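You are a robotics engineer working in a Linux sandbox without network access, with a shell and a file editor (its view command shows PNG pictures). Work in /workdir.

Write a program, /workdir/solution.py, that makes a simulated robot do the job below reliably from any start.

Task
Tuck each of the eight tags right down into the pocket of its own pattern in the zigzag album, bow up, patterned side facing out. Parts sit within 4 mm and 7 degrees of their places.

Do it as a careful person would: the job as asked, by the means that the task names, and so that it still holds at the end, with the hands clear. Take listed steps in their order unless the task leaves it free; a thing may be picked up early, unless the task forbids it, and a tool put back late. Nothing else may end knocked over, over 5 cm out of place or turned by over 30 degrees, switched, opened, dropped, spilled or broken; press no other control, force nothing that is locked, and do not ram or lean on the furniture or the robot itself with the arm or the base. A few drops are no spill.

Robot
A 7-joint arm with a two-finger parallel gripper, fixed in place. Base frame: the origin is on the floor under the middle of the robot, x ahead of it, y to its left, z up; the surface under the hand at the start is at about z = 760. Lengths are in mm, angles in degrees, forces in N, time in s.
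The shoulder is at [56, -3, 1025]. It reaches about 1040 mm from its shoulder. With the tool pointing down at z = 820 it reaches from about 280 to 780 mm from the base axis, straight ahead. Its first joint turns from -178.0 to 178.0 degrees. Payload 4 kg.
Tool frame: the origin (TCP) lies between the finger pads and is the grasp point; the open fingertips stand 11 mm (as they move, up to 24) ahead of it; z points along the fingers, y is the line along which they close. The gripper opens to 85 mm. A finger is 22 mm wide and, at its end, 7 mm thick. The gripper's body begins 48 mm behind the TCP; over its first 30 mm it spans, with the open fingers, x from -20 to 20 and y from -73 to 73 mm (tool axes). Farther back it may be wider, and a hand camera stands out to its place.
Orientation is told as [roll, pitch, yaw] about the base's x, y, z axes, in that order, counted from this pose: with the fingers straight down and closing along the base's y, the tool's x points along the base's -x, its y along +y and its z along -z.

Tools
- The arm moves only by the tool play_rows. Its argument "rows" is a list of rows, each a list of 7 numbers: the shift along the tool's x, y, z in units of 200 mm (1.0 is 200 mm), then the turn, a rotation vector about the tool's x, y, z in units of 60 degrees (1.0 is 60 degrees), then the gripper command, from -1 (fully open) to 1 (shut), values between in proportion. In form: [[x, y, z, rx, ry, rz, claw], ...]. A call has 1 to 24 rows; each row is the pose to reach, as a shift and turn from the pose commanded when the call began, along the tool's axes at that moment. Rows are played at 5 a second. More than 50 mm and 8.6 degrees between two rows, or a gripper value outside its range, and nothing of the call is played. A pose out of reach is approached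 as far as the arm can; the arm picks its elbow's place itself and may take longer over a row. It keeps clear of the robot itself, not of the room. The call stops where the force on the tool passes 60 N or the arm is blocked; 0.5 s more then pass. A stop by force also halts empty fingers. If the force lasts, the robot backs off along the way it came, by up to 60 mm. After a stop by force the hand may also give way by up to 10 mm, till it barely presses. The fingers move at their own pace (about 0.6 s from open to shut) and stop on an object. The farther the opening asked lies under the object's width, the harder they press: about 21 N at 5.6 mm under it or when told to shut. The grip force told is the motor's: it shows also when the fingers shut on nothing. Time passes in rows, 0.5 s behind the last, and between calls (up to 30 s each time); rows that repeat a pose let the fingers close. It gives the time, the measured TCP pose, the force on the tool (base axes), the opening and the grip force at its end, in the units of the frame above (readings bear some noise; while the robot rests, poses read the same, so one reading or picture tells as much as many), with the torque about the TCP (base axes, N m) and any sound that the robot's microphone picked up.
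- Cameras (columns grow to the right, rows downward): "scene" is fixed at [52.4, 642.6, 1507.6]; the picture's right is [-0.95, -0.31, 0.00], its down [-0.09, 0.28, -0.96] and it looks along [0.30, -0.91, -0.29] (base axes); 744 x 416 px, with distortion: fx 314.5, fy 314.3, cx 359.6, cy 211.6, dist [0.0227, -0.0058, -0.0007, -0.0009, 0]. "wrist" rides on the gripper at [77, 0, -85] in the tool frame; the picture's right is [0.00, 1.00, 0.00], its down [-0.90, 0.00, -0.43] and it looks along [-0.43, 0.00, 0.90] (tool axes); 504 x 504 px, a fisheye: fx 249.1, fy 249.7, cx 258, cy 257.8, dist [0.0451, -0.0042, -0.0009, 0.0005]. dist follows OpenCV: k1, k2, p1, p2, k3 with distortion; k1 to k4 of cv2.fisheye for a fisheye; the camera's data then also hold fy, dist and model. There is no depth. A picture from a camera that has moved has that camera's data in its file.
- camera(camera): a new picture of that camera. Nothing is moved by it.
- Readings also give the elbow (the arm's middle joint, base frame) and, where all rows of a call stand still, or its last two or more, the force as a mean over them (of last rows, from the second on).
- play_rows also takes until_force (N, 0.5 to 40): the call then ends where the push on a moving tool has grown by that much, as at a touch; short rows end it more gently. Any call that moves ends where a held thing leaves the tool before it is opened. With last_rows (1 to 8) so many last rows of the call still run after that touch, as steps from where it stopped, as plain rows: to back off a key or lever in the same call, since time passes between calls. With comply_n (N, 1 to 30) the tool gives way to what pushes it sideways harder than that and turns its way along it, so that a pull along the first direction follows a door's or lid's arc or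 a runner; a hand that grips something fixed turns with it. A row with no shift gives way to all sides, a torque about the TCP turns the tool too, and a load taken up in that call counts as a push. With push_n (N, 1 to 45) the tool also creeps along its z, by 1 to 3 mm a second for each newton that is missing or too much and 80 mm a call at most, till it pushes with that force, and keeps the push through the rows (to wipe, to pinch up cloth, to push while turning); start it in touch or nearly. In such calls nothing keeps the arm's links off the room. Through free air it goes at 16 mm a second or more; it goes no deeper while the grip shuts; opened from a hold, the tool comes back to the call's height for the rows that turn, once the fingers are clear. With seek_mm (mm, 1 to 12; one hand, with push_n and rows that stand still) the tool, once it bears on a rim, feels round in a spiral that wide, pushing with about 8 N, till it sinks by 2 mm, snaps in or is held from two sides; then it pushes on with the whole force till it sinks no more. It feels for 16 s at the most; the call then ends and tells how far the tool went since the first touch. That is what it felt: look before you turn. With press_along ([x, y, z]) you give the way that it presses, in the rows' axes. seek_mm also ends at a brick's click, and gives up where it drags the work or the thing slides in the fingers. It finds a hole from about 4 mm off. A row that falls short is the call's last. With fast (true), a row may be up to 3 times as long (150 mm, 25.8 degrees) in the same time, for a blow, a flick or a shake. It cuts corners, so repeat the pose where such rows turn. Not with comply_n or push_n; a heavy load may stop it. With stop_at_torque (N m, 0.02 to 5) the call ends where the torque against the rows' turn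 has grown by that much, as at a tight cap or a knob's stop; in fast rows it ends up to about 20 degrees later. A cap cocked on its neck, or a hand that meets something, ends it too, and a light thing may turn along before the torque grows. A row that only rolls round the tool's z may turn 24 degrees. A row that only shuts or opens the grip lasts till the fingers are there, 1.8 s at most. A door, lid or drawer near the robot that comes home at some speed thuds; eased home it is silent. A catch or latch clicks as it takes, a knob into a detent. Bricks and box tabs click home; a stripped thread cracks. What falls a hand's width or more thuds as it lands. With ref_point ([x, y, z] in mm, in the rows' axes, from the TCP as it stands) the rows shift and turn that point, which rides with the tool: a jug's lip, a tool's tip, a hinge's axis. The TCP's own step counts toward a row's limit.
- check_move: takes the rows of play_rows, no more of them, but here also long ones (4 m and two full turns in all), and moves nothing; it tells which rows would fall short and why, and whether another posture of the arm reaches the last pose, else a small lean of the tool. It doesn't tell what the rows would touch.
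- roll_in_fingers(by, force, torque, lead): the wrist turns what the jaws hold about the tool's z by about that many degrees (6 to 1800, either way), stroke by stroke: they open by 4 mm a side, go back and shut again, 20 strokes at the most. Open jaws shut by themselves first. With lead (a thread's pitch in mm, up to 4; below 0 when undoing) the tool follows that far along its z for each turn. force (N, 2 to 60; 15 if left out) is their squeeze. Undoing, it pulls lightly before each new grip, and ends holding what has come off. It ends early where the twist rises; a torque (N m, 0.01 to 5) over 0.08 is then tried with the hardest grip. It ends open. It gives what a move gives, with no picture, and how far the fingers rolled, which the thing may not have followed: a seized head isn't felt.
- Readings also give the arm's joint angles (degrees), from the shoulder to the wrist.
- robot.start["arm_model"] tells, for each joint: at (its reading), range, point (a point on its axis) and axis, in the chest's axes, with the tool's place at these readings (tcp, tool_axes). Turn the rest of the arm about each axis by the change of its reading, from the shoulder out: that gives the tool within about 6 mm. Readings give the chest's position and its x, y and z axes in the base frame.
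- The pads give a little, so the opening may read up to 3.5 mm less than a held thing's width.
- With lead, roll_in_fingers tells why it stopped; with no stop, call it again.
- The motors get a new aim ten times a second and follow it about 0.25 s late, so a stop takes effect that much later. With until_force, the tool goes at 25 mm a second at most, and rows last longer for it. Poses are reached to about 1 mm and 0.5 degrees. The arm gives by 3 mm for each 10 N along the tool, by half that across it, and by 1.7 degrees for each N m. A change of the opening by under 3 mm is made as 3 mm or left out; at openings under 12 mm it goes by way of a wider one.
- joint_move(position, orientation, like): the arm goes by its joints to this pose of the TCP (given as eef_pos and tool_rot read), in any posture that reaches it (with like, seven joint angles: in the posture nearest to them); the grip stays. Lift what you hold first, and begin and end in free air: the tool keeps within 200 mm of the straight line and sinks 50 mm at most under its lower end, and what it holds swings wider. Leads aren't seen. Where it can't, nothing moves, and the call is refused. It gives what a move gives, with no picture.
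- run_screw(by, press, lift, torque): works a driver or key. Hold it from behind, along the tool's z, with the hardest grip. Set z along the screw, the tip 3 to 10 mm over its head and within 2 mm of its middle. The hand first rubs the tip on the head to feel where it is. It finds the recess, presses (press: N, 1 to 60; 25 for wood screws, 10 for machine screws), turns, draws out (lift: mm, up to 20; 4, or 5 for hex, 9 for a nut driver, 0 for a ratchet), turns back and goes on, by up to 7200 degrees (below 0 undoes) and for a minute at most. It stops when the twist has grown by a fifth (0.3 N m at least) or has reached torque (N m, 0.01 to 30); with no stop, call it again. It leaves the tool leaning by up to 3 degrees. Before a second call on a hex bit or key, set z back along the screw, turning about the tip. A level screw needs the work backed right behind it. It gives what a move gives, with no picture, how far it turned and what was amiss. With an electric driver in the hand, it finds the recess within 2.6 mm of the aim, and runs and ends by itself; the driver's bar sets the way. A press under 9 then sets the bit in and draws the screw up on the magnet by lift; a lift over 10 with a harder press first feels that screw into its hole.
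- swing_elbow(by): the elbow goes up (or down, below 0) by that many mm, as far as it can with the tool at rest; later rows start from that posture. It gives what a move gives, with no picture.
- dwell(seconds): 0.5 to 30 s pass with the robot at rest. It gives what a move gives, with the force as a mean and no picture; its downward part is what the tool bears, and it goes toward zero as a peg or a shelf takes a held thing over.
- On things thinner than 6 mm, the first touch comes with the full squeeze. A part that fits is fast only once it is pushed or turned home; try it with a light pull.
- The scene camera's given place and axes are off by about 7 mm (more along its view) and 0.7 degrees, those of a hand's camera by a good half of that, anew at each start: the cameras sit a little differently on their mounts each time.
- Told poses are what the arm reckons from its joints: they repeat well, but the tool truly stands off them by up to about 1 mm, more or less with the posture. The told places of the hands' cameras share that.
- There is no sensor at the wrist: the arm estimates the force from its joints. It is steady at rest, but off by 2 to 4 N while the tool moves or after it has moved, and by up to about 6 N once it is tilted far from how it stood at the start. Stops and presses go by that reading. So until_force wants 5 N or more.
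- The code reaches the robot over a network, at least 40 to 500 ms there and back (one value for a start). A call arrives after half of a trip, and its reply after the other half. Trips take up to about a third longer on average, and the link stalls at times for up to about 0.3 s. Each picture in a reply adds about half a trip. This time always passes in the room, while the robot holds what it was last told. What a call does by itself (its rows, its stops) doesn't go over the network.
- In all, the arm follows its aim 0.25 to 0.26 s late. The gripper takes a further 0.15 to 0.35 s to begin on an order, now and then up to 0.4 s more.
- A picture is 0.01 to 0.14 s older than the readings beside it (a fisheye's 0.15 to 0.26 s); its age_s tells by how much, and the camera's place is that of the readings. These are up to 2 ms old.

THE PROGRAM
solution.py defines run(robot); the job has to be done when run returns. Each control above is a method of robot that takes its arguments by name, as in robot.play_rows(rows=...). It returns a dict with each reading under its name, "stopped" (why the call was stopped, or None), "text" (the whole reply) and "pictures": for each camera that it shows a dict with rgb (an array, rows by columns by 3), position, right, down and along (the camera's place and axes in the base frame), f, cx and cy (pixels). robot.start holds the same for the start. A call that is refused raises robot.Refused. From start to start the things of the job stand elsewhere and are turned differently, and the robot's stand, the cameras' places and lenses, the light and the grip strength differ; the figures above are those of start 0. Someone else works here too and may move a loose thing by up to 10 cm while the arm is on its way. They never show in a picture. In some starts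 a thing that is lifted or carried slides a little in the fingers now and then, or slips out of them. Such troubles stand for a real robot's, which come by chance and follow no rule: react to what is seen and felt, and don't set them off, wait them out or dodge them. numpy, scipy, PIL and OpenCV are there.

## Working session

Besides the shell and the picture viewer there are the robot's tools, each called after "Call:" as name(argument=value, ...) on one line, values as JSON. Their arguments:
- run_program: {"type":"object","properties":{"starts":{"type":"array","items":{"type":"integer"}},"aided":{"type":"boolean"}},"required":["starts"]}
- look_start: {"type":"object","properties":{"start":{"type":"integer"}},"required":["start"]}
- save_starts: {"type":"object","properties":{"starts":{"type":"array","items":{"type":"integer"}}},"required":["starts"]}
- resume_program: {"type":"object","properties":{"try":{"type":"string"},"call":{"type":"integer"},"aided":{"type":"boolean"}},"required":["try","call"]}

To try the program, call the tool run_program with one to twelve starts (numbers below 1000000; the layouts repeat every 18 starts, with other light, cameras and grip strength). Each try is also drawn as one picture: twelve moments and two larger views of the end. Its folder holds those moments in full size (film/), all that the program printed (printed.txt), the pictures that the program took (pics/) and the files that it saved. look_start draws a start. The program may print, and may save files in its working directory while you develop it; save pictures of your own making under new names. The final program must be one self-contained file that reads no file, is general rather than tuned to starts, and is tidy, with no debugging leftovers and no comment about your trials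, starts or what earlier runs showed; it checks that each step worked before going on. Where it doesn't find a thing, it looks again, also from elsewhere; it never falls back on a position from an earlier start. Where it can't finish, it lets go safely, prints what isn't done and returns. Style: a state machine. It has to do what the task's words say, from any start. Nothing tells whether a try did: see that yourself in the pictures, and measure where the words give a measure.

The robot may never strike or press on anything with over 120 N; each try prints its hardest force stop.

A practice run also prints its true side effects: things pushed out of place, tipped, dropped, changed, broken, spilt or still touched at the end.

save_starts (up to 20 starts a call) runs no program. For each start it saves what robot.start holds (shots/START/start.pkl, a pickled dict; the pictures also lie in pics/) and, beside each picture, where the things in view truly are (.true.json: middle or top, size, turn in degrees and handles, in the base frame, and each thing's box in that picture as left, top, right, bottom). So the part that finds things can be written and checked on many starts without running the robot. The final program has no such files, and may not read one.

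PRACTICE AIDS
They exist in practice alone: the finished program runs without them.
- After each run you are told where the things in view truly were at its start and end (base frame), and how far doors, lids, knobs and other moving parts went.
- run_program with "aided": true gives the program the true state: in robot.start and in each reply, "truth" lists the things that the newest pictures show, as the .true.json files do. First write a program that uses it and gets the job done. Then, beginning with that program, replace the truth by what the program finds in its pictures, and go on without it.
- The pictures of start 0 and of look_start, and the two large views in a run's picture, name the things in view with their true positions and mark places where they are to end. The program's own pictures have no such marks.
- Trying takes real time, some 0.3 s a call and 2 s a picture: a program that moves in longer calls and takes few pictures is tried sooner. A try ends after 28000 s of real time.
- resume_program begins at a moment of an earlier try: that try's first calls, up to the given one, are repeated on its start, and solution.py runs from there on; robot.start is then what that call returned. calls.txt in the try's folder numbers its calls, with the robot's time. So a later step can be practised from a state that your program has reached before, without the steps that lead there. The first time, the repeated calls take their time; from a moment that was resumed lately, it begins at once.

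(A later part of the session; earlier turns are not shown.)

```bash
cd /workdir && ls && wc -l src/*.py && cat runs/010_start4/dev.txt | head -150
```

```text
crop.py
explore_lib.py
geo.py
mk.sh
mont.py
pics
runs
shots
solution.py
src
src_v1
start0
t1.py
t10.py
t11.py
t12.py
t13.py
t14.py
t15.py
t16.py
t2.py
t3.py
t4.py
t5.py
t6.py
t7.py
t8.py
t9.py
tab.py
v
x11.npy
  181 src/a_base.py
   23 src/b2_pattern.py
   15 src/b3_held.py
  161 src/b_vision.py
  129 src/c_arm.py
  436 src/d_job.py
   21 src/x_collect.py
   31 src/x_slip.py
   31 src/z_dev.py
 1028 total
survey [0.   0.   0.   0.   0.   1.   0.75] Frame(origin=array([ 556.01, -361.62,  760.  ]), yaw=406.0)
calibrate [1. 1. 1. 1. 1. 1.] Frame(origin=array([ 706.46, -211.69,  760.17]), yaw=404.7760098867335) [-0.18  1.16  3.19  0.33 -0.07  0.18]
read [0.88 0.98 0.76 0.82 0.8  0.92 0.96 0.9 ] Frame(origin=array([ 601.3 , -125.8 ,  760.17]), yaw=402.91793209171976) [-2.7 -2.7  2.7 -2.5  2.8  3.4  3.7 -2.2]
match [(0, False, 2), (1, True, 4), (2, False, 1), (3, False, 6), (4, True, 0), (5, False, 7), (6, False, 3), (7, False, 5)] [0.11 0.16 0.09 0.07 0.3  0.14 0.28 0.22]
choose 5 7 Hold(heading=0.0, lean=-25.0, foot=array([ 40.78,   0.  , 101.96]))
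confirm [0.88 0.97 0.97] [0.64] [-1.1 -1.   0.1  0.   0.4  0.3 -0.3  0.4 -0.4]
face 0.168 0.14
confirm [0.8  0.55 0.87] [0.66 0.78] [-0.   0.2 -0.2  0.3  0.   0.4 -0.3  0.4 -0.4]
face 0.167 0.15
slide 3.5 3.5
album from lift 1.0 41 [-1.79  0.38 -0.15]
slide 3.75 3.5
align 1.0 23 [-1.06  0.81 -0.07] [2.1, 61.0, 53.7, 36.2, -63.6, 78.1, -124.8] [-2.1, -1.2, -0.7]
enter 0.0 34.9 [-2.8, -1.3, 0.1] None
slide 3.5 3.5
seat -0.7 [-4.0, -1.7, 6.2] None
tucked 7 [-0.3  4.2 -0.9] 1.0
choose 3 6 Hold(heading=0.0, lean=-15.0, foot=array([ 24.72,   0.  , 105.75]))
confirm [0.84 0.84 0.88] [0.77] [ 0.1 -1.1 -0.  -0.3  0.5  0.  -0.1  0.3  0.2]
face 0.121 0.1
confirm [0.77 0.79 0.8 ] [0.74 0.59] [ 0.1  0.2 -0.  -0.1  0.  -0.1 -0.1  0.2  0.2]
face 0.122 0.1
slide 2.0 2.0
album from lift 1.0 49 [-0.4  -1.51 -0.02]
slide 2.0 2.0
align 0.94 33 [ 0.24 -1.05 -0.13] [2.6, 60.5, 57.1, 35.3, -57.6, 86.1, -126.4] [-2.4, -1.6, -0.4]
enter 0.0 36.4 [-2.8, -0.7, -1.3] None
slide 2.0 2.0
seat -0.2 [-3.4, -1.2, 5.8] None
tucked 6 [-0.3  3.1 -0.1] 1.0
choose 7 5 Hold(heading=0.0, lean=-32.5, foot=array([52.25,  0.  , 97.27]))
confirm [0.88 0.88] [0.8] [-0.2  1.1  0.  -0.4 -0.6 -0.2  0. ]
face 0.086 0.16
confirm [0.8  0.86] [0.7  0.68] [ 0.1  0.6 -0.2 -0.1 -1.  -0.2 -0.4]
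face 0.086 0.16
slide 4.75 5.0
album from lift 0.64 22 [-0.43 -0.33 -0.03]
slide 4.75 5.0
align 0.73 37 [ 0.28 -0.56 -0.36] [-16.8, 58.8, 34.3, 38.3, -61.3, 91.2, -79.0] [-2.3, -0.2, -1.3]
enter 0.0 35.4 [-0.3, -1.5, 1.1] None
slide 5.0 5.0
seat -0.5 [-1.5, -1.3, 7.3] None
tucked 5 [-0.6  1.1  0.1] 1.0
choose 1 4 Hold(heading=0.0, lean=-32.5, foot=array([52.25,  0.  , 97.27]))
confirm [0.88 0.88 1.  ] [0.78] [ 1.6 -2.2 -0.2 -0.4  0.5 -0.3  0.5 -0.   1.1]
face 0.024 0.96
confirm [0.81 0.62 0.67] [0.78 0.79] [ 0.3  0.4  0.4 -0.7  0.1 -0.6 -0.4 -0.8 -0.5]
face 0.023 0.97
slide 7.0 11.0
album from lift 1.0 23 [ 0.43 -1.67  0.14]
slide 8.5 11.0
align 0.85 39 [ 0.42 -0.47 -0.02] [-30.2, 57.8, 2.7, 36.7, -34.8, 86.1, -82.3] [-2.6, -1.9, -1.0]
enter 0.0 36.6 [-2.2, -1.0, -1.3] None
slide 11.0 11.0
seat 7.0 [-2.6, -1.1, -0.3] stopped in row 5: the force on the tool changed by as much as was asked; the commanded pose now lies on the row's line, as far along as the tool got
slide 11.0 11.0
seat 7.1 [-1.8, -1.5, -0.9] stopped in row 4: the force on the tool changed by as much as was asked; the commanded pose now lies on the row's line, as far along as the tool got
slide 11.0 11.0
seat 7.1 [-1.8, -1.6, -1.0] stopped in row 4: the force on the tool changed by as much as was asked; the commanded pose now lies on the row's line, as far along as the tool got
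slide 11.0 11.0
align 0.89 38 [-0.45 -0.33 -0.08] [-30.3, 57.7, 2.4, 37.6, -34.8, 85.3, -82.0] [-3.4, -1.1, -0.5]
enter 0.0 35.7 [-3.0, -1.8, -0.9] None
slide 11.0 11.0
seat 7.2 [-2.7, -2.6, -0.3] stopped in row 4: the force on the tool changed by as much as was asked; the commanded pose now lies on the row's line, as far along as the tool got
slide 11.0 11.0
seat 7.2 [-2.5, -2.5, -1.1] stopped in row 4: the force on the tool changed by as much as was asked; the commanded pose now lies on the row's line, as far along as the tool got
slide 11.0 11.0
seat 7.2 [-2.0, -2.1, -0.6] stopped in row 4: the force on the tool changed by as much as was asked; the commanded pose now lies on the row's line, as far along as the tool got
slide 11.0 11.0
align 0.92 37 [ 0.29 -0.51 -0.06] [-30.4, 57.9, 2.3, 37.2, -34.6, 85.4, -82.6] [-2.3, -0.9, -0.9]
enter 0.0 35.3 [-2.2, 0.0, 1.1] None
slide 11.0 11.0
seat 7.2 [-2.2, -0.5, 0.6] stopped in row 5: the force on the tool changed by as much as was asked; the commanded pose now lies on the row's line, as far along as the tool got
slide 11.0 11.0
seat 7.1 [-2.1, -0.8, 0.3] stopped in row 4: the force on the tool changed by as much as was asked; the commanded pose now lies on the row's line, as far along as the tool got
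slide 11.0 11.0
seat 7.1 [-2.6, -0.8, -0.2] stopped in row 4: the force on the tool changed by as much as was asked; the commanded pose now lies on the row's line, as far along as the tool got
read [0.92 0.89 0.94 0.03 0.94 0.07 0.92 0.  ] Frame(origin=array([ 601.9 , -125.38,  760.17]), yaw=402.90769392712605) [-4.  -0.5  3.2 -5.9  3.4 -2.5  3.7  0. ]
match [(0, False, 2), (1, True, 4), (2, False, 1), (4, True, 0), (6, False, 3)] [0.11 0.16 0.1  0.33 0.3 ]
choose 1 4 Hold(heading=0.0, lean=-35.0, foot=array([55.92,  0.  , 95.37]))
confirm [0.88 0.94 1.  ] [0.73] [-0.3 -2.   0.  -0.5 -0.  -0.4  0.7 -0.3  0.8]
face 0.021 0.96
confirm [0.74 0.53 0.72] [0.76 0.81] [ 0.1  0.   0.2 -0.7 -0.4 -0.6 -0.5 -0.7 -0.7]
face 0.02 0.96
slide 7.0 -5.75
album from lift 1.0 22 [ 0.41 -1.7   0.12]
slide -8.25 -5.75
align 0.74 46 [ 0.12  0.13 -0.06] [-30.5, 57.5, 5.9, 35.7, -40.1, 88.4, -81.4] [-2.0, 0.1, -1.0]
enter 0.0 94.1 [-2.3, -1.4, 0.6] stopped in row 4: the force on the tool changed by as much as was asked; the commanded pose now lies on the row's line, as far along as the tool got
slide -5.75 -5.75
enter 2.5 94.1 [-1.5, -1.6, -0.3] stopped in row 4: the force on the tool changed by as much as was asked; the commanded pose now lies on the row's line, as far along as the tool got
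slide -5.75 -5.75
enter -2.5 94.2 [-2.5, -1.2, 0.4] stopped in row 5: the force on the tool changed by as much as was asked; the commanded pose now lies on the row's line, as far along as the tool got
slide -5.75 -5.75
enter 5.0 35.8 [-3.2, -3.4, 0.3] None
slide -5.75 -5.75
seat -5.6 [-3.1, -2.9, 0.6] None
read [0.92 0.92 0.98 0.06 0.92 0.12 0.83 0.02] Frame(origin=array([ 601.75, -126.42,  760.17]), yaw=403.0292129788795) [-3.9 -3.4  3.5 -6.3  3.4 -4.4  3.7 -3.7]
match [(0, False, 2), (1, True, 4), (2, False, 1), (4, True, 0), (6, False, 3)] [0.11 0.16 0.08 0.36 0.28]
choose 1 4 Hold(heading=0.0, lean=-35.0, foot=array([55.92,  0.  , 95.37]))
confirm [0.88 0.88 1.  ] [0.76] [ 1.1 -1.5 -0.2 -0.3 -0.1 -0.6  0.2  0.2  0.7]
face 0.024 0.95
confirm [0.77 0.55 0.59] [0.76 0.77] [ 0.1  0.2  0.2 -0.6 -0.3 -0.7 -0.2 -0.2 -0.5]
face 0.024 0.96
slide -6.0 -6.0
album from lift 1.0 22 [ 2.35 -1.33  0.21]
slide 4.75 -6.0
align 0.87 45 [ 1.72 -0.15 -0.06] [-31.0, 58.2, 3.9, 36.7, -38.5, 86.9, -80.9] [-2.9, -0.7, 0.9]
enter 0.0 36.0 [-1.7, 0.1, -0.3] None
slide -6.25 -6.0
seat -7.0 [-0.6, -0.5, -0.9] None
read [0.9  0.92 0.98 0.05 0.88 0.12 0.98 0.02] Frame(origin=array([ 601.38, -126.21,  760.17]), yaw=402.8491127200024) [-3.7 -2.8  3.5 -6.8  3.4 -4.   3.5  4.7]
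match [(0, False, 2), (1, True, 4), (2, False, 1), (4, True, 0), (6, False, 3)] [0.1  0.16 0.08 0.3  0.3 ]
choose 1 4 Hold(heading=0.0, lean=-35.0, foot=array([55.92,  0.  , 95.37]))
confirm [0.88 0.88 1.  ] [0.73] [ 1.2 -1.9  0.1 -0.2 -0.3  0.2  0.5  0.2  0.7]
face 0.023 0.94
confirm [0.72 0.7  0.71] [0.76 0.81] [ 0.1  0.2  0.2 -0.4 -0.6  0.1  0.1 -0.3 -0.8]
face 0.022 0.95
slide 7.25 9.5
album from lift 1.0 22 [ 0.81 -1.44  0.18]
slide 7.0 9.5
align 0.86 42 [0.39 0.02 0.03] [-30.7, 58.4, 4.1, 36.6, -38.6, 86.7, -81.3] [-3.8, -1.8, 0.4]
enter 0.0 34.5 [-2.3, -1.6, -1.2] None
slide 9.5 9.5
seat 4.5 [-2.5, -1.2, -0.1] stopped in row 5: the force on the tool changed by as much as was asked; the commanded pose now lies on the row's line, as far along as the tool got
slide 9.5 9.5
seat 4.5 [-3.1, -0.6, -0.5] stopped in row 4: the force on the tool changed by as much as was asked; the commanded pose now lies on the row's line, as far along as the tool got
slide 9.5 9.5
seat 4.6 [-2.5, -0.2, -1.1] stopped in row 4: the force on the tool changed by as much as was asked; the commanded pose now lies on the row's line, as far along as the tool got
read [0.76 0.85 0.94 0.06 0.83 0.14 0.83 0.02] Frame(origin=array([ 602.06, -126.02,  760.17]), yaw=402.89058818170884) [-3.7 -3.8  3.2 -5.6  3.3 -4.1  3.6 -4.2]
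match [(0, False, 2), (1, True, 4), (2, False, 1), (4, True, 0), (6, False, 3)] [0.12 0.16 0.07 0.31 0.28]
choose 6 3 Hold(heading=0.0, lean=-2.5, foot=array([  4.11,   0.  , 106.41]))
confirm [0.94] [0.84] [ 0.1 -1.3  0.2 -0.5 -0.2]
face 0.094 0.31
confirm [0.77] [0.84 0.7 ] [-0.  -0.3  0.2 -0.4 -0.7]
face 0.095 0.31
slide -2.75 -2.5
album from lift 0.83 47 [-1.34 -0.66 -0.22]
slide -2.75 -2.5
align 1.0 32 [ 0.18 -1.04  0.17] [-4.7, 59.1, 59.5, 38.4, -49.3, 93.9, -116.8] [-4.2, 0.7, -2.8]
enter 0.0 35.9 [-3.7, -1.5, -2.4] None
slide -2.5 -2.5
seat -0.0 [-3.7, -1.0, -2.6] stopped in row 6: the force on the tool changed by as much as was asked; the commanded pose now lies on the row's line, as far along as the tool got
tucked 3 [-1.1  3.2  0.3] 1.0
choose 0 2 Hold(heading=0.0, lean=0.0, foot=array([  0.,   0., 106.]))
confirm [0.84 0.91] [0.73] [-1.8 -0.4 -0.2  0.4 -0.5  0.3  0.7]
face 0.12 0.07
confirm [0.81 0.88] [0.72 0.93] [ 0.5  0.2  0.1  0.  -0.2 -0.2  0.6]
face 0.12 0.06
slide -3.5 -3.25
```

```bash
cd /workdir && cat src/a_base.py src/c_arm.py
```

```text
"""Tuck eight tags from a slotted batten into the pockets of their patterns in a zigzag album.

The album, the batten and the tags are found by fitting their outlines to pictures of the wrist
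camera, whose mount is calibrated on the album. Lengths are in mm, angles in degrees.
"""
from collections import Counter
from dataclasses import dataclass, replace

import cv2
import numpy as np
from scipy.ndimage import gaussian_filter, gaussian_filter1d, map_coordinates
from scipy.optimize import least_squares, linear_sum_assignment
from scipy.spatial.transform import Rotation

# The things. Heights count from the table top.
TABLE_Z = 760.0
PANEL_WIDTH, PANEL_FOLD, PANEL_THICK, PANEL_TOP = 112.0, 18.0, 2.5, 104.0
PANEL_PITCH = PANEL_WIDTH * np.cos(np.radians(PANEL_FOLD))
BASE_LENGTH, BASE_WIDTH, BASE_TOP, BASE_OUT = 440.0, 85.0, 20.0, 3.5
POCKET_OFFSET, POCKET_FRONT, POCKET_MOUTH, POCKET_FLOOR = 27.0, 4.8, 80.0, 28.0
POCKET_MIDDLE = 2.5  # from the middle plane of the panel to that of the slit
BATTEN_LENGTH, BATTEN_WIDTH, BATTEN_TOP = 430.0, 50.0, 26.0
SLOT_PITCH, SLOT_FLOOR = 52.0, 6.0
TAG_WIDTH, TAG_HEIGHT, TAG_THICK, TAG_CHAMFER, BOW_HEIGHT = 42.0, 106.0, 1.6, 9.0, 7.0
COUNT = 8

# The hand, in the tool frame.
CAMERA_AT = np.array([77.0, 0.0, -85.0])
CAMERA_TILT = 25.5
FINGER_TIP = 24.0
FULL_OPENING = 85.0
GRIP_DEPTH = 24.0  # how far the fingertips come down over the top of a tag

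X, Y, UP = np.eye(3)
TOOL_DOWN = np.diag([-1.0, 1.0, -1.0])
BRIGHT, WOOD = 0, 1
KRAFT = np.array([1.0, 0.88, 0.78])  # the colour of a tag's cut edge


# ---------------------------------------------------------------- geometry

def turn(axis, degrees):
    return Rotation.from_rotvec(np.radians(degrees) * np.asarray(axis, float)).as_matrix()


def angle_between(axes, other):
    return float(np.degrees(Rotation.from_matrix(axes.T @ other).magnitude()))


def bearing(vector):
    return float(np.degrees(np.arctan2(vector[1], vector[0])))


@dataclass(frozen=True)
class Frame:
    """An upright frame: x along a thing, y out of its front, z up."""
    origin: np.ndarray
    yaw: float

    @property
    def axes(self):
        return turn(UP, self.yaw)

    def at(self, along=0.0, out=0.0, up=0.0):
        return self.origin + self.axes @ np.array([along, out, up])

    def child(self, along=0.0, out=0.0, up=0.0, yaw=0.0):
        return Frame(self.at(along, out, up), self.yaw + yaw)

    def local(self, point):
        return (point - self.origin) @ self.axes


@dataclass(frozen=True)
class Pose:
    """A tool pose. The hand leans in the plane of its pads and rolls across it."""
    pos: np.ndarray
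    heading: float
    lean: float = 0.0
    roll: float = 0.0

    @property
    def axes(self):
        return turn(UP, self.heading) @ TOOL_DOWN @ turn(X, self.roll) @ turn(Y, self.lean)

    @staticmethod
    def of(pos, axes, near_heading):
        heading, roll, lean = Rotation.from_matrix(axes @ TOOL_DOWN).as_euler("ZXY", degrees=True)
        return Pose(pos, near_heading + (heading - near_heading + 180.0) % 360.0 - 180.0, lean, -roll)

    def shifted(self, by):
        return replace(self, pos=self.pos + by)

    def towards(self, other, share):
        mix = lambda a, b: a + (b - a) * share
        return Pose(mix(self.pos, other.pos), mix(self.heading, other.heading),
                    mix(self.lean, other.lean), mix(self.roll, other.roll))


def pose_with(tool_point, at, heading, lean=0.0, roll=0.0):
    """The pose that brings a point of the tool to a place, the heading within the wrist's turn."""
    heading = bearing(at) + (heading - bearing(at)) % 360.0
    pose = Pose(np.asarray(at, float), heading, lean, roll)
    return pose.shifted(-pose.axes @ tool_point)


def panel_frame(album, panel):
    return album.child((panel - 1.5) * PANEL_PITCH, yaw=PANEL_FOLD * (-1) ** panel)


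def pocket_frame(album, pocket):
    return panel_frame(album, pocket // 2).child(POCKET_OFFSET * (1 if pocket % 2 else -1))


def slot_frame(batten, slot):
    return batten.child((slot - (COUNT - 1) / 2) * SLOT_PITCH)


@dataclass
class Edges:
    """Points on a thing's edges, with the normals of the two faces that meet there."""
    points: np.ndarray
    side: np.ndarray
    face: np.ndarray
    channel: np.ndarray

    @staticmethod
    def line(start, end, count, side, face, channel=BRIGHT):
        tile = lambda v: np.tile(np.asarray(v, float), (count, 1))
        return Edges(np.linspace(start, end, count), tile(side), tile(face), np.full(count, channel))

    @staticmethod
    def join(parts):
        return Edges(*(np.concatenate([getattr(part, name) for part in parts])
                       for name in ("points", "side", "face", "channel")))

    def placed(self, origin, axes):
        return Edges(origin + self.points @ axes.T, self.side @ axes.T, self.face @ axes.T,
                     self.channel)


def album_edges():
    """The top edges of the four panels."""
    half = PANEL_WIDTH / 2 - 7
    panel = Edges.join([Edges.line((-half, s * PANEL_THICK / 2, PANEL_TOP),
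                                   (half, s * PANEL_THICK / 2, PANEL_TOP), 16, s * Y, UP)
                        for s in (1, -1)])
    frames = [panel_frame(Frame(np.zeros(3), 0.0), i) for i in range(COUNT // 2)]
    return Edges.join([panel.placed(frame.origin, frame.axes) for frame in frames])


def batten_edges():
    """The top and bottom edges of the batten."""
    a, b = BATTEN_LENGTH / 2, BATTEN_WIDTH / 2
    parts = []
    for s in (1, -1):
        for z, face in ((BATTEN_TOP, UP), (0.0, -UP)):
            parts.append(Edges.line((8 - a, s * b, z), (a - 8, s * b, z), 30, s * Y, face, WOOD))
            parts.append(Edges.line((s * a, 6 - b, z), (s * a, b - 6, z), 5, s * X, face, WOOD))
    return Edges.join(parts)


def tag_edges(lowest):
    """The outline of a tag from the height `lowest` up, counted from the middle of its foot."""
    w, h, c = TAG_WIDTH / 2, TAG_HEIGHT, TAG_CHAMFER
    parts = []
    for f in (1, -1):
        y = f * TAG_THICK / 2
        for s in (1, -1):
            slant = (s * X + UP) / np.sqrt(2)
            parts += [Edges.line((s * w, y, lowest), (s * w, y, h - c - 3), 10, s * X, f * Y),
                      Edges.line((s * (w - 2), y, h - c + 2), (s * (w - c + 2), y, h - 2), 4, slant, f * Y),
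                      Edges.line((s * 5, y, h), (s * (w - c - 2), y, h), 2, UP, f * Y)]
    return Edges.join(parts)


ALBUM_EDGES = album_edges()
BATTEN_EDGES = batten_edges()
STANDING_TAG_EDGES = tag_edges(BATTEN_TOP - SLOT_FLOOR + 12)
TUCKED_TAG_EDGES = tag_edges(PANEL_TOP - POCKET_FLOOR + 8)



# ---------------------------------------------------------------- moving

class Arm:
    """Moves the tool through poses and keeps track of the pose that it is commanded to."""

    def __init__(self, robot):
        self.robot = robot
        self.reading = robot.start
        self.offsets = []
        self.note_offset(View(robot.start["pictures"]["wrist"], FULL_OPENING))
        self.opening = FULL_OPENING
        self.aim(Pose.of(self.position, self.axes, 0.0))
        model = robot.start["arm_model"]
        shoulder, elbow, wrist = (np.array(model["point"][i]) for i in (1, 3, 5))
        self.upper_arm, self.forearm = np.linalg.norm(elbow - shoulder), np.linalg.norm(wrist - elbow)
        self.hand_length = np.linalg.norm(np.array(model["tcp"]) - wrist)
        self.shoulder = np.array(robot.start["chest position"]) + (*model["point"][0][:2], shoulder[2])

    def note_offset(self, view):
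        self.offsets.append(np.array(self.reading["eef_pos"]) - view.tool_at)

    def aim(self, pose):
        self.pose, self.aim_at, self.aim_axes = pose, pose.pos, pose.axes

    @property
    def position(self):
        """The measured place of the tool, as the camera's data count it."""
        return np.array(self.reading["eef_pos"]) - np.mean(self.offsets, 0)

    @property
    def axes(self):
        return Rotation.from_euler("xyz", self.reading["tool_rot"], degrees=True).as_matrix() @ TOOL_DOWN

    @property
    def width(self):
        return self.reading["gripper_width"]

    @property
    def holds_tag(self):
        return self.opening == 0.0 and 0.5 * TAG_THICK < self.width < 1.6 * TAG_THICK

    def strain(self, pose):
        """How far the arm is stretched (1 when straight) and its wrist bent, with the elbow up."""
        reach = pose.pos - pose.axes[:, 2] * self.hand_length - self.shoulder
        distance, level = np.linalg.norm(reach), np.linalg.norm(reach[:2])
        cosine = (self.forearm ** 2 + distance ** 2 - self.upper_arm ** 2) / (2 * self.forearm * distance)
        slope = np.arctan2(reach[2], level) - np.arccos(np.clip(cosine, -1, 1))
        forearm = np.cos(slope) * reach * (1, 1, 0) / level + np.sin(slope) * UP
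        return distance / (self.upper_arm + self.forearm), np.degrees(np.arccos(forearm @ pose.axes[:, 2]))

    def reaches(self, *poses):
        return all(0.38 < stretch < 0.98 and bend < 110 for stretch, bend in map(self.strain, poses))

    def within_reach(self, pose):
        """The pose, shifted level towards or away from the shoulder until the arm reaches it."""
        for _ in range(60):
            if self.reaches(pose):
                break
            outward = (pose.pos - self.shoulder) * (1, 1, 0)
            outward /= np.linalg.norm(outward)
            pose = pose.shifted(outward * (-5 if self.strain(pose)[0] > 0.5 else 5))
        return pose

    def detour(self, goal):
        """The poses by which a leaning hand stands up for a long turn."""
        leans = (self.pose.lean, self.pose.roll, goal.lean, goal.roll)
        if abs(goal.heading - self.pose.heading) < 45 or np.abs(leans).max() < 12:
            return []
        return [self.within_reach(replace(pose, lean=0.0, roll=0.0)) for pose in (self.pose, goal)]

    def travel(self, goal):
        return self.move(*self.detour(goal), goal)

    def move(self, *goals, step=45.0, opening=None, rest=1, touch=None):
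        """Go straight through the goals, `step` mm to a row. Returns whether the tool got there."""
        if opening is not None:
            self.opening = opening
        path, last = [], self.pose
        for goal, pace in zip(goals, np.broadcast_to(step, len(goals))):
            angle = np.linalg.norm([goal.heading - last.heading, goal.lean - last.lean, goal.roll - last.roll])
            count = int(np.ceil(max(np.linalg.norm(goal.pos - last.pos) / pace, angle / min(pace / 3 + 1, 15), 1)))
            path += [last.towards(goal, (i + 1) / count) for i in range(count)]
            last = goal
        path += [last] * rest
        options = {"until_force": touch} if touch else {"fast": True} if np.max(step) > 20 else {}
        return all(self.play(path[first:first + 24], options) for first in range(0, len(path), 24))

    def play(self, path, options):
        claw = 1.0 - 2.0 * self.opening / FULL_OPENING
        rows = []
        for pose in path:
            shift = (pose.pos - self.aim_at) @ self.aim_axes / 200.0
            twist = Rotation.from_matrix(self.aim_axes.T @ pose.axes).as_rotvec(degrees=True) / 60.0
            rows.append([float(value) for value in (*shift, *twist, claw)])
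        self.reading = self.robot.play_rows(rows=rows, **options)
        miss = lambda pose: np.linalg.norm(pose.pos - self.position) + 3 * angle_between(pose.axes, self.axes)
        if not self.reading["stopped"] and miss(path[-1]) < 18:
            self.aim(path[-1])
            return True
        passed = [a.towards(b, share) for a, b in zip([self.pose, *path], path) for share in np.linspace(0, 1, 11)]
        nearest = min(passed, key=miss)
        self.aim(nearest if miss(nearest) < 6 else Pose.of(self.position, self.axes, nearest.heading))
        return False

    def unfold(self, position):
        """Take the plain posture, elbow up and wrist in the middle of its turn."""
        self.move(replace(self.pose, pos=position), opening=FULL_OPENING)
        pose = Pose(position, bearing(position) + 180.0)
        self.reading = self.robot.joint_move(
            position=[float(value) for value in position + np.mean(self.offsets, 0)],
            orientation=[0.0, 0.0, (pose.heading + 180.0) % 360.0 - 180.0],
            like=[bearing(position), 10.0, 0.0, 90.0, 0.0, 80.0, 0.0])
        self.aim(pose)

    def look(self, free=True):
        """Take a picture; in free air it also corrects the reckoning of the commanded pose."""
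        view = View(self.robot.camera(camera="wrist")["pictures"]["wrist"], self.width)
        self.note_offset(view)
        if free:
            self.aim_at = self.aim_at + 0.5 * (view.tool_at - self.aim_at)
            twist = Rotation.from_matrix(view.tool_axes @ self.aim_axes.T).as_rotvec(degrees=True)
            self.aim_axes = turn(twist, 0.5) @ self.aim_axes
        return view

    def look_from(self, eye, heading, lean=0.0):
        self.travel(self.within_reach(pose_with(CAMERA_AT, eye, heading, lean)))
        return self.look()
```

```bash
cd /workdir && cat src/d_job.py
```

```text
# ---------------------------------------------------------------- the job

@dataclass
class Tag:
    """A tag in the batten: where it stands in its slot, how it faces and where it belongs."""
    slot: int
    shift: float = 0.0
    tilt: float = 0.0
    turned: bool = False
    pocket: int = -1
    front: Swatch = None


@dataclass(frozen=True)
class Hold:
    """How the hand holds a tag: its heading from the print's own frame, its lean, the tag's foot."""
    heading: float
    lean: float
    foot: np.ndarray

    @staticmethod
    def planned(heading, lean):
        depth = GRIP_DEPTH - 0.2 * abs(lean)
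        hold = Hold(heading, lean, UP * (FINGER_TIP - depth / 2))
        return hold.slid(TAG_HEIGHT - depth / 2)

    @property
    def tag_axes(self):
        """Across the tag and down the tag, in the tool frame."""
        return turn(Y, -self.lean) @ X, turn(Y, -self.lean) @ UP

    def slid(self, down, across=0.0):
        return replace(self, foot=self.foot + across * self.tag_axes[0] + down * self.tag_axes[1])

    def pose(self, frame, along=0.0, out=0.0, up=0.0, tilt=0.0):
        """The tool pose that puts the foot there, the tag's top tilted `tilt` out of the front."""
        roll = tilt if self.heading == 0 else -tilt
        return pose_with(self.foot, frame.at(along, out, up), frame.yaw + self.heading, self.lean, roll)


class Job:
    """The state machine. Each state is a method that returns the next one, or None at the end."""

    SURVEY_PLACES = ((520, -60), (430, -200), (430, 200), (560, 60))
    CARRY_HEIGHT = POCKET_FLOOR + TAG_HEIGHT + BOW_HEIGHT + 7
    READY_OPENING = 26.0
    MOST_TRIES = 4

    def __init__(self, robot):
        self.robot = robot
        self.arm = Arm(robot)
        self.mount = np.zeros(6)
        self.album = self.batten = None
        self.distant_views = []
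        self.prints = []
        self.tags = []
        self.tucked = set()
        self.dropped = set()
        self.tag = self.hold = self.top_seen = None
        self.tries = Counter()

    def run(self):
        state = self.begin
        while state:
            self.robot.tag = state.__name__  # DEV
            state = state()

    def tried_out(self, what, most):
        self.tries[what] += 1
        return self.tries[what] > most

    @property
    def pocket(self):
        return pocket_frame(self.album, self.tag.pocket)

    def rise(self, height=200.0):
        if self.arm.holds_tag:
            height = self.CARRY_HEIGHT + self.hold.foot[2]
        lacking = TABLE_Z + height - self.arm.pose.pos[2]
        if lacking > 0:
            self.arm.move(self.arm.within_reach(self.arm.pose.shifted(UP * lacking)))

    def look_at(self, frame, eye, heading, lean=0.0):
        return self.arm.look_from(frame.at(*eye), frame.yaw + heading, lean)

    def nearest(self, views, point):
        return min(views, key=lambda view: np.linalg.norm(view.eye(self.mount) - point))

    # -- finding the album

    def begin(self):
        self.arm.unfold(np.array([420.0, 0.0, TABLE_Z + 320]))
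        return self.survey

    def overview(self, number):
        x, y = self.SURVEY_PLACES[number % len(self.SURVEY_PLACES)]
        self.rise()
        return [self.arm.look_from(np.array([x + 40, y - 20, TABLE_Z + 400]), 225.0),
                self.arm.look_from(np.array([x - 40, y + 20, TABLE_Z + 380]), 315.0, -10.0)]

    def survey(self):
        """Find the zigzag. It matches itself when shifted by panels, so all four have to be seen."""
        if self.tried_out("survey", 8):
            return self.give_up("the album was not found")
        views = self.overview(self.tries["survey"] - 1)
        guess = search_table(views, self.mount, ALBUM_EDGES, TABLE_Z, np.arange(0.0, 360.0, 1.0))
        if guess.local(self.arm.shoulder)[1] < 0:
            guess = guess.child(PANEL_PITCH * np.sign(guess.local(self.arm.shoulder)[0]), yaw=180.0)
        views.append(self.look_at(guess, (0, 100, 380), -90, -15))
        fits = [self.fit_album(views, guess.child(k * PANEL_PITCH, yaw=180.0 * (k % 2)), (8, 8, 3), (10, 6, 4),
                               calibrating=not self.prints) for k in range(-3, 4)]
        weakest = [min(fit.support(points=panel) for panel in np.split(np.arange(fit.met.shape[1]), 4))
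                   for fit, _, _ in fits]
        print('survey', np.round(weakest, 2), guess)  # DEV
        if max(weakest) < 0.6:
            return self.survey
        _, self.album, _ = fits[int(np.argmax(weakest))]
        self.distant_views = views
        return self.calibrate if not self.prints else self.carry if self.arm.holds_tag else self.find_batten

    def fit_album(self, views, album, spread, reaches, calibrating=False):
        """Fit the album, and with `calibrating` the camera's mount. Returns the fit and both."""
        def unpack(values):
            return album.child(values[0], values[1], values[3], values[2]), self.mount + values[4:]

        def model(values):
            frame, mount = unpack(values)
            return ALBUM_EDGES.placed(frame.origin, frame.axes), mount

        freedom = np.array([0.2, 5, 5, 5, 0.6, 0.6, 0.6]) * (1.0 if calibrating else 1e-3)
        fit = fit_edges(views, model, [*spread, *freedom], reaches)
        return (fit, *unpack(fit.values))

    def calibrate(self):
        """Pictures of the album with the hand turned all round fix both album and camera."""
        stations = (((105, 135, 240), -90, -15), ((-105, 135, 240), -90, -15), ((0, 10, 250), 180, 0),
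                    ((40, -20, 270), 90, 0), ((-100, 15, 250), 0, -20), ((-60, 15, 260), 0, 0))
        views = [self.look_at(self.album, *station) for station in stations]
        fit, album, mount = self.fit_album(views + self.distant_views, self.album, (10, 10, 3),
                                           (28, 20, 14, 8, 4, 3), calibrating=True)
        print('calibrate', np.round([fit.support(k) for k in range(len(views))], 2), album, mount)  # DEV
        if min(fit.support(k) for k in range(len(views))) < 0.7:
            return self.survey
        self.album, self.mount = album, mount
        for frame in (pocket_frame(album, pocket) for pocket in range(COUNT)):
            self.prints.append(Swatch(self.nearest(views[:2], frame.origin), mount,
                                      frame.at(0, POCKET_FRONT), frame.axes, 23, (27, 77)))
        self.batten = self.search_batten(self.distant_views)
        return self.read_tags

    # -- finding the tags

    def search_batten(self, views):
        """The batten's frame, its front turned the way of the album's front."""
        here = Frame(np.zeros(3), 0.0)
        slots = [tag.slot for tag in self.tags] if self.tucked else range(COUNT)
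        edges = Edges.join([BATTEN_EDGES] + [STANDING_TAG_EDGES.placed(*self.stance(here, Tag(slot)))
                                             for slot in slots])
        return search_table(views, self.mount, edges, self.album.origin[2],
                            self.album.yaw + np.arange(-90.0, 90.0, 1.5))

    def find_batten(self):
        if self.tried_out("batten", 8):
            return self.give_up("the batten with the tags was not found")
        views = self.overview(self.tries["batten"] - 1) + [self.look_at(self.album, (0, 130, 380), -90, -5)]
        self.batten = self.search_batten(views)
        return self.read_tags

    @staticmethod
    def stance(batten, tag):
        """The foot of a tag that stands in the batten, and its axes with y to the batten's front."""
        slot = slot_frame(batten, tag.slot)
        return slot.at(tag.shift, 0, SLOT_FLOOR), slot.axes @ turn(X, tag.tilt)

    def fit_batten(self, views, tags, reaches):
        """Fit the batten and the tags in it. Returns the fit, both as fitted, and the tags' supports."""
        def unpack(values):
            return (self.batten.child(values[0], values[1], 0, values[2]),
                    [replace(tag, shift=values[3 + 2 * i], tilt=tag.tilt + values[4 + 2 * i])
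                     for i, tag in enumerate(tags)])

        def model(values):
            batten, standing = unpack(values)
            return Edges.join([BATTEN_EDGES.placed(batten.origin, batten.axes)]
                              + [STANDING_TAG_EDGES.placed(*self.stance(batten, tag)) for tag in standing]), self.mount

        fit = fit_edges(views, model, [8, 8, 2] + [1, 3] * len(tags), reaches)
        first, each = len(BATTEN_EDGES.points), len(STANDING_TAG_EDGES.points)
        supports = [fit.support(points=slice(first + i * each, first + (i + 1) * each)) for i in range(len(tags))]
        return (fit, *unpack(fit.values), supports)

    def face(self, view, tag, back=False):
        foot, axes = self.stance(self.batten, tag)
        return Swatch(view, self.mount, foot, axes @ turn(UP, 180 * back), 17, (36, 90))

    def read_tags(self):
        """Look at the tags from both sides; match the printed side of each with a pocket."""
        self.rise()
        backs = [self.look_at(self.batten, (along, -100, 250), 90, -10) for along in (-100, 100)]
        fronts = [self.look_at(self.batten, (along, 120, 250), -90, -10) for along in (100, -100)]
        fit, self.batten, tags, supports = self.fit_batten(fronts, [Tag(slot) for slot in range(COUNT)], (10, 6, 4, 3, 2))
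        print('read', np.round(supports, 2), self.batten, np.round([t.tilt for t in tags], 1))  # DEV
        tags = [tag for tag, support in zip(tags, supports) if support > 0.4]
        empty = [pocket for pocket in range(COUNT) if pocket not in self.tucked]
        costs = np.zeros((len(tags), len(empty)))
        for row, tag in enumerate(tags):
            foot = self.stance(self.batten, tag)[0]
            tag.front = self.face(self.nearest(fronts, foot), tag)
            back = self.face(self.nearest(backs, foot), tag, back=True)
            sides = np.array([[side.unlikeness(self.prints[pocket]) for pocket in empty] for side in (tag.front, back)])
            tag.turned = bool(sides[1].min() - back.contrast < sides[0].min() - tag.front.contrast)
            costs[row] = sides[int(tag.turned)]
        matched = [replace(tags[row], pocket=empty[column])
                   for row, column in zip(*linear_sum_assignment(costs)) if costs[row, column] < 0.75]
        print('match', [(t.slot, t.turned, t.pocket) for t in matched], np.round(costs.min(1), 2) if len(tags) else '')  # DEV
        missing = set(empty) - {tag.pocket for tag in matched}
        if missing - self.dropped and not self.tried_out(("read", len(self.tucked)), 3):
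            return self.find_batten
        self.tags, self.dropped = matched, missing
        return self.choose

    # -- taking a tag

    def print_frame(self, tag):
        """The upright frame of a tag in its slot, its front the printed side."""
        return slot_frame(self.batten, tag.slot).child(tag.shift, yaw=180.0 * tag.turned)

    def holds_for(self, pocket):
        """The holds in which the arm reaches a pocket, the most upright first."""
        frame = pocket_frame(self.album, pocket)
        camera_to_robot = 0.0 if frame.axes[:2, 0] @ frame.origin[:2] > 0 else 180.0
        holds = [Hold.planned(camera_to_robot, lean) for lean in np.arange(0.0, -36.0, -2.5)]
        return [hold for hold in holds if self.arm.reaches(hold.pose(frame, up=PANEL_TOP))]

    def choose(self):
        """Fill the far pockets first, so that a leaning hand has no tucked tag under it."""
        left = [tag for tag in self.tags if self.tries[tag.pocket] < self.MOST_TRIES]
        if not left:
            return self.find_dropped if self.dropped else self.inspect
        self.tag = max(left, key=lambda tag: pocket_frame(self.album, tag.pocket).origin[:2] @ self.album.axes[:2, 0]
                       * np.sign(self.album.origin[:2] @ self.album.axes[:2, 0]))
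        self.tries[self.tag.pocket] += 1
        slot = self.print_frame(self.tag)
        for self.hold in self.holds_for(self.tag.pocket):
            if self.arm.reaches(self.hold.pose(slot, up=SLOT_FLOOR), self.hold.pose(slot, up=self.CARRY_HEIGHT)):
                print('choose', self.tag.slot, self.tag.pocket, self.hold)  # DEV
                return self.locate
        return self.choose

    def locate(self):
        """Look at the tag from the side and from above, just before it is gripped."""
        self.rise()
        self.arm.opening = self.READY_OPENING
        side = self.look_at(slot_frame(self.batten, self.tag.slot), (0, 110, 255),
                            self.hold.heading + 180 * self.tag.turned)
        if not self.confirm_tag([side]):
            return self.read_tags
        self.arm.move(self.hold.pose(self.print_frame(self.tag), up=SLOT_FLOOR + 45))
        return self.grip if self.confirm_tag([side, self.arm.look()]) else self.read_tags

    def confirm_tag(self, views):
        near = [tag for tag in self.tags if abs(tag.slot - self.tag.slot) <= 1]
        fit, batten, fitted, supports = self.fit_batten(views, near, (6, 4, 3, 2))
        index = [tag.slot for tag in near].index(self.tag.slot)
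        on_batten = [fit.support(k, slice(0, len(BATTEN_EDGES.points))) for k in range(len(views))]
        print('confirm', np.round(supports, 2), np.round(on_batten, 2), np.round(fit.values, 1))  # DEV
        if supports[index] < 0.4 or min(on_batten) < 0.3:
            return False
        self.batten, self.tag.shift, self.tag.tilt = batten, fitted[index].shift, fitted[index].tilt
        face = self.face(views[0], self.tag)
        print('face', round(face.contrast, 3), round(face.unlikeness(self.prints[self.tag.pocket]), 2))  # DEV
        return True

    def grip(self):
        grip = self.hold.pose(self.print_frame(self.tag), up=SLOT_FLOOR)
        if self.arm.move(grip, step=8, touch=10):
            self.arm.move(grip, opening=0.0, rest=4)
        if self.arm.holds_tag:
            self.top_seen = held_top(self.arm.look(free=False), self.mount, self.hold)
            if self.top_seen is not None:
                return self.lift
        self.let_go(self.READY_OPENING)
        return self.choose

    def let_go(self, opening=16.0):
        self.arm.move(self.arm.pose, opening=opening, rest=3)
        self.arm.move(self.arm.pose.shifted(UP * 45), step=15)

    def follow_slide(self, view):
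        """Correct the hold by what the tag has slid in the fingers. Returns that distance."""
        top = held_top(view, self.mount, self.hold)
        slide = 0.0 if top is None or abs(top - self.top_seen) < 0.8 else top - self.top_seen
        print('slide', top, self.top_seen)  # DEV
        self.hold = self.hold.slid(slide)
        return slide

    def lift(self):
        self.arm.move(self.hold.pose(self.print_frame(self.tag), up=self.CARRY_HEIGHT), step=28)
        if not self.arm.holds_tag:
            return self.miss_tag
        view = self.arm.look()
        self.follow_slide(view)
        fit = self.fit_album([view], self.album, (2, 2, 0.4), (6, 4))[0]
        print('album from lift', round(fit.support(), 2), fit.tried.sum(), fit.values[:3])  # DEV
        return self.carry

    # -- tucking it in

    def against_panel(self, along, up, press):
        """The pose that presses the tag's foot on the panel, which guides it into the slit."""
        return self.hold.pose(self.pocket, along, (PANEL_THICK + TAG_THICK) / 2 - press, up, tilt=3.0)

    def carry(self):
        over = self.arm.within_reach(self.hold.pose(self.pocket, out=45, up=self.CARRY_HEIGHT))
        way = [*self.arm.detour(over), over, self.against_panel(0, PANEL_TOP - 6, -12)]
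        arrived = self.arm.move(*way, self.against_panel(0, PANEL_TOP - 7, 1.0), step=[45] * len(way) + [5])
        if not self.arm.holds_tag:
            return self.miss_tag
        if not arrived:
            print('not arrived', self.arm.reading['stopped'], self.arm.reading['joint angles'])  # DEV
            return self.set_back
        return self.align

    def align(self):
        view = self.arm.look(free=False)
        self.follow_slide(view)
        fit, album, _ = self.fit_album([view], self.album, (1.0, 2.0, 0.3), (6, 3, 2))
        print('align', round(fit.support(), 2), fit.tried.sum(), np.round(fit.values[:3], 2), self.arm.reading['joint angles'], self.arm.reading['contact_force'])  # DEV
        if fit.support(fewest=5) < 0.4:
            self.arm.move(self.against_panel(0, PANEL_TOP, -15))
            return self.survey
        self.album = album
        return self.insert

    def foot_height(self):
        return self.pocket.local(self.arm.position + self.arm.axes @ self.hold.foot)[2]

    def insert(self):
        for along in (0.0, 2.5, -2.5, 5.0, -5.0):
            upright = self.hold.pose(self.pocket, along, POCKET_MIDDLE, POCKET_MOUTH - 15)
            self.arm.move(self.against_panel(along, POCKET_MOUTH + 10, 2.0), self.against_panel(along, POCKET_MOUTH - 7, 2.0),
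                          upright, upright.shifted(UP * (POCKET_FLOOR + 8 - POCKET_MOUTH + 15)), step=5, touch=9, rest=0)
            print('enter', along, round(self.foot_height(), 1), self.arm.reading['contact_force'], self.arm.reading['stopped'])  # DEV
            if not self.arm.holds_tag:
                return self.miss_tag
            if self.foot_height() < POCKET_MOUTH - 10:
                return self.seat
            self.arm.move(self.against_panel(along, PANEL_TOP - 7, 0.0), step=8)
            self.follow_slide(self.arm.look())
        return self.set_back

    def seat(self):
        """Push down until the tag bears, and check that it is the pocket's floor that it bears on."""
        for _ in range(3):
            self.arm.move(self.arm.pose.shifted(UP * (POCKET_FLOOR - 7 - self.foot_height())), step=3, touch=8)
            if not self.arm.holds_tag:
                return self.miss_tag
            self.follow_slide(self.arm.look(free=False))
            gap = self.foot_height() - POCKET_FLOOR
            print('seat', round(gap, 1), self.arm.reading['contact_force'], self.arm.reading['stopped'])  # DEV
            if gap < 2.5:
                break
        self.arm.move(self.arm.pose.shifted(UP * (self.arm.position[2] - self.arm.pose.pos[2] + 0.5)), step=5)
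        if abs(gap) < 2.5:
            return self.release
        self.arm.move(self.arm.pose.shifted(UP * (PANEL_TOP - self.foot_height())), step=15)
        if not self.arm.holds_tag:
            return self.miss_tag
        return self.set_back if self.tried_out(("seat", self.tag.pocket), 2) else self.carry

    def is_tucked(self, view, pocket):
        frame = pocket_frame(self.album, pocket)

        def model(values):
            foot = frame.at(values[0], POCKET_MIDDLE, POCKET_FLOOR + values[1])
            return TUCKED_TAG_EDGES.placed(foot, frame.axes @ turn(Y, values[2])), self.mount

        fit = fit_edges([view], model, (2, 6, 2), (14, 8, 4, 3))
        print('tucked', pocket, np.round(fit.values, 1), round(fit.support(), 2))  # DEV
        return fit.support() > 0.6 and -4.5 < fit.values[1] < 7 and abs(fit.values[2]) < 6

    def check_pocket(self, pocket):
        self.rise()
        view = self.look_at(pocket_frame(self.album, pocket), (0, 110, 265), self.hold.heading)
        (self.tucked.add if self.is_tucked(view, pocket) else self.tucked.discard)(pocket)
        (self.dropped.discard if pocket in self.tucked else self.dropped.add)(pocket)
        self.tags = [tag for tag in self.tags if tag.pocket != pocket]
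        return pocket in self.tucked

    def release(self):
        self.let_go()
        return self.choose if self.check_pocket(self.tag.pocket) else self.read_tags

    def miss_tag(self):
        """The tag has left the fingers: it may have fallen into its pocket, a slot or elsewhere."""
        print('LOST', self.arm.reading.get('heard'))  # DEV
        return self.release

    def set_back(self):
        """Stand the held tag in its slot again."""
        slot = self.print_frame(self.tag)
        self.rise()
        self.arm.travel(self.hold.pose(slot, up=self.CARRY_HEIGHT))
        for out in (0.0, 0.8, -0.8, 1.6, -1.6):
            self.arm.move(self.hold.pose(slot, out=out, up=BATTEN_TOP + 6), step=25)
            if self.arm.move(self.hold.pose(slot, out=out, up=SLOT_FLOOR + 1), step=3, touch=8) or not self.arm.holds_tag:
                break
        self.let_go()
        self.dropped.add(self.tag.pocket)
        return self.read_tags

    def find_dropped(self):
        self.rise()  # DEV
        self.arm.opening = 0.0  # DEV
        for along in (130, 0, -130):  # DEV
            self.look_at(self.album, (along, 70, 300), -90, 0)  # DEV
            self.look_at(self.album, (along, 190, 270), -90, -10)  # DEV
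        return self.inspect

    # -- ending

    def give_up(self, why):
        print("Stopped:", why)
        return self.inspect

    def inspect(self):
        self.rise()
        if len(self.tucked) < COUNT:
            print(f"Not done: {COUNT - len(self.tucked)} of the {COUNT} pockets have no tag.")
        return None


def run(robot):
    Job(robot).run()
```

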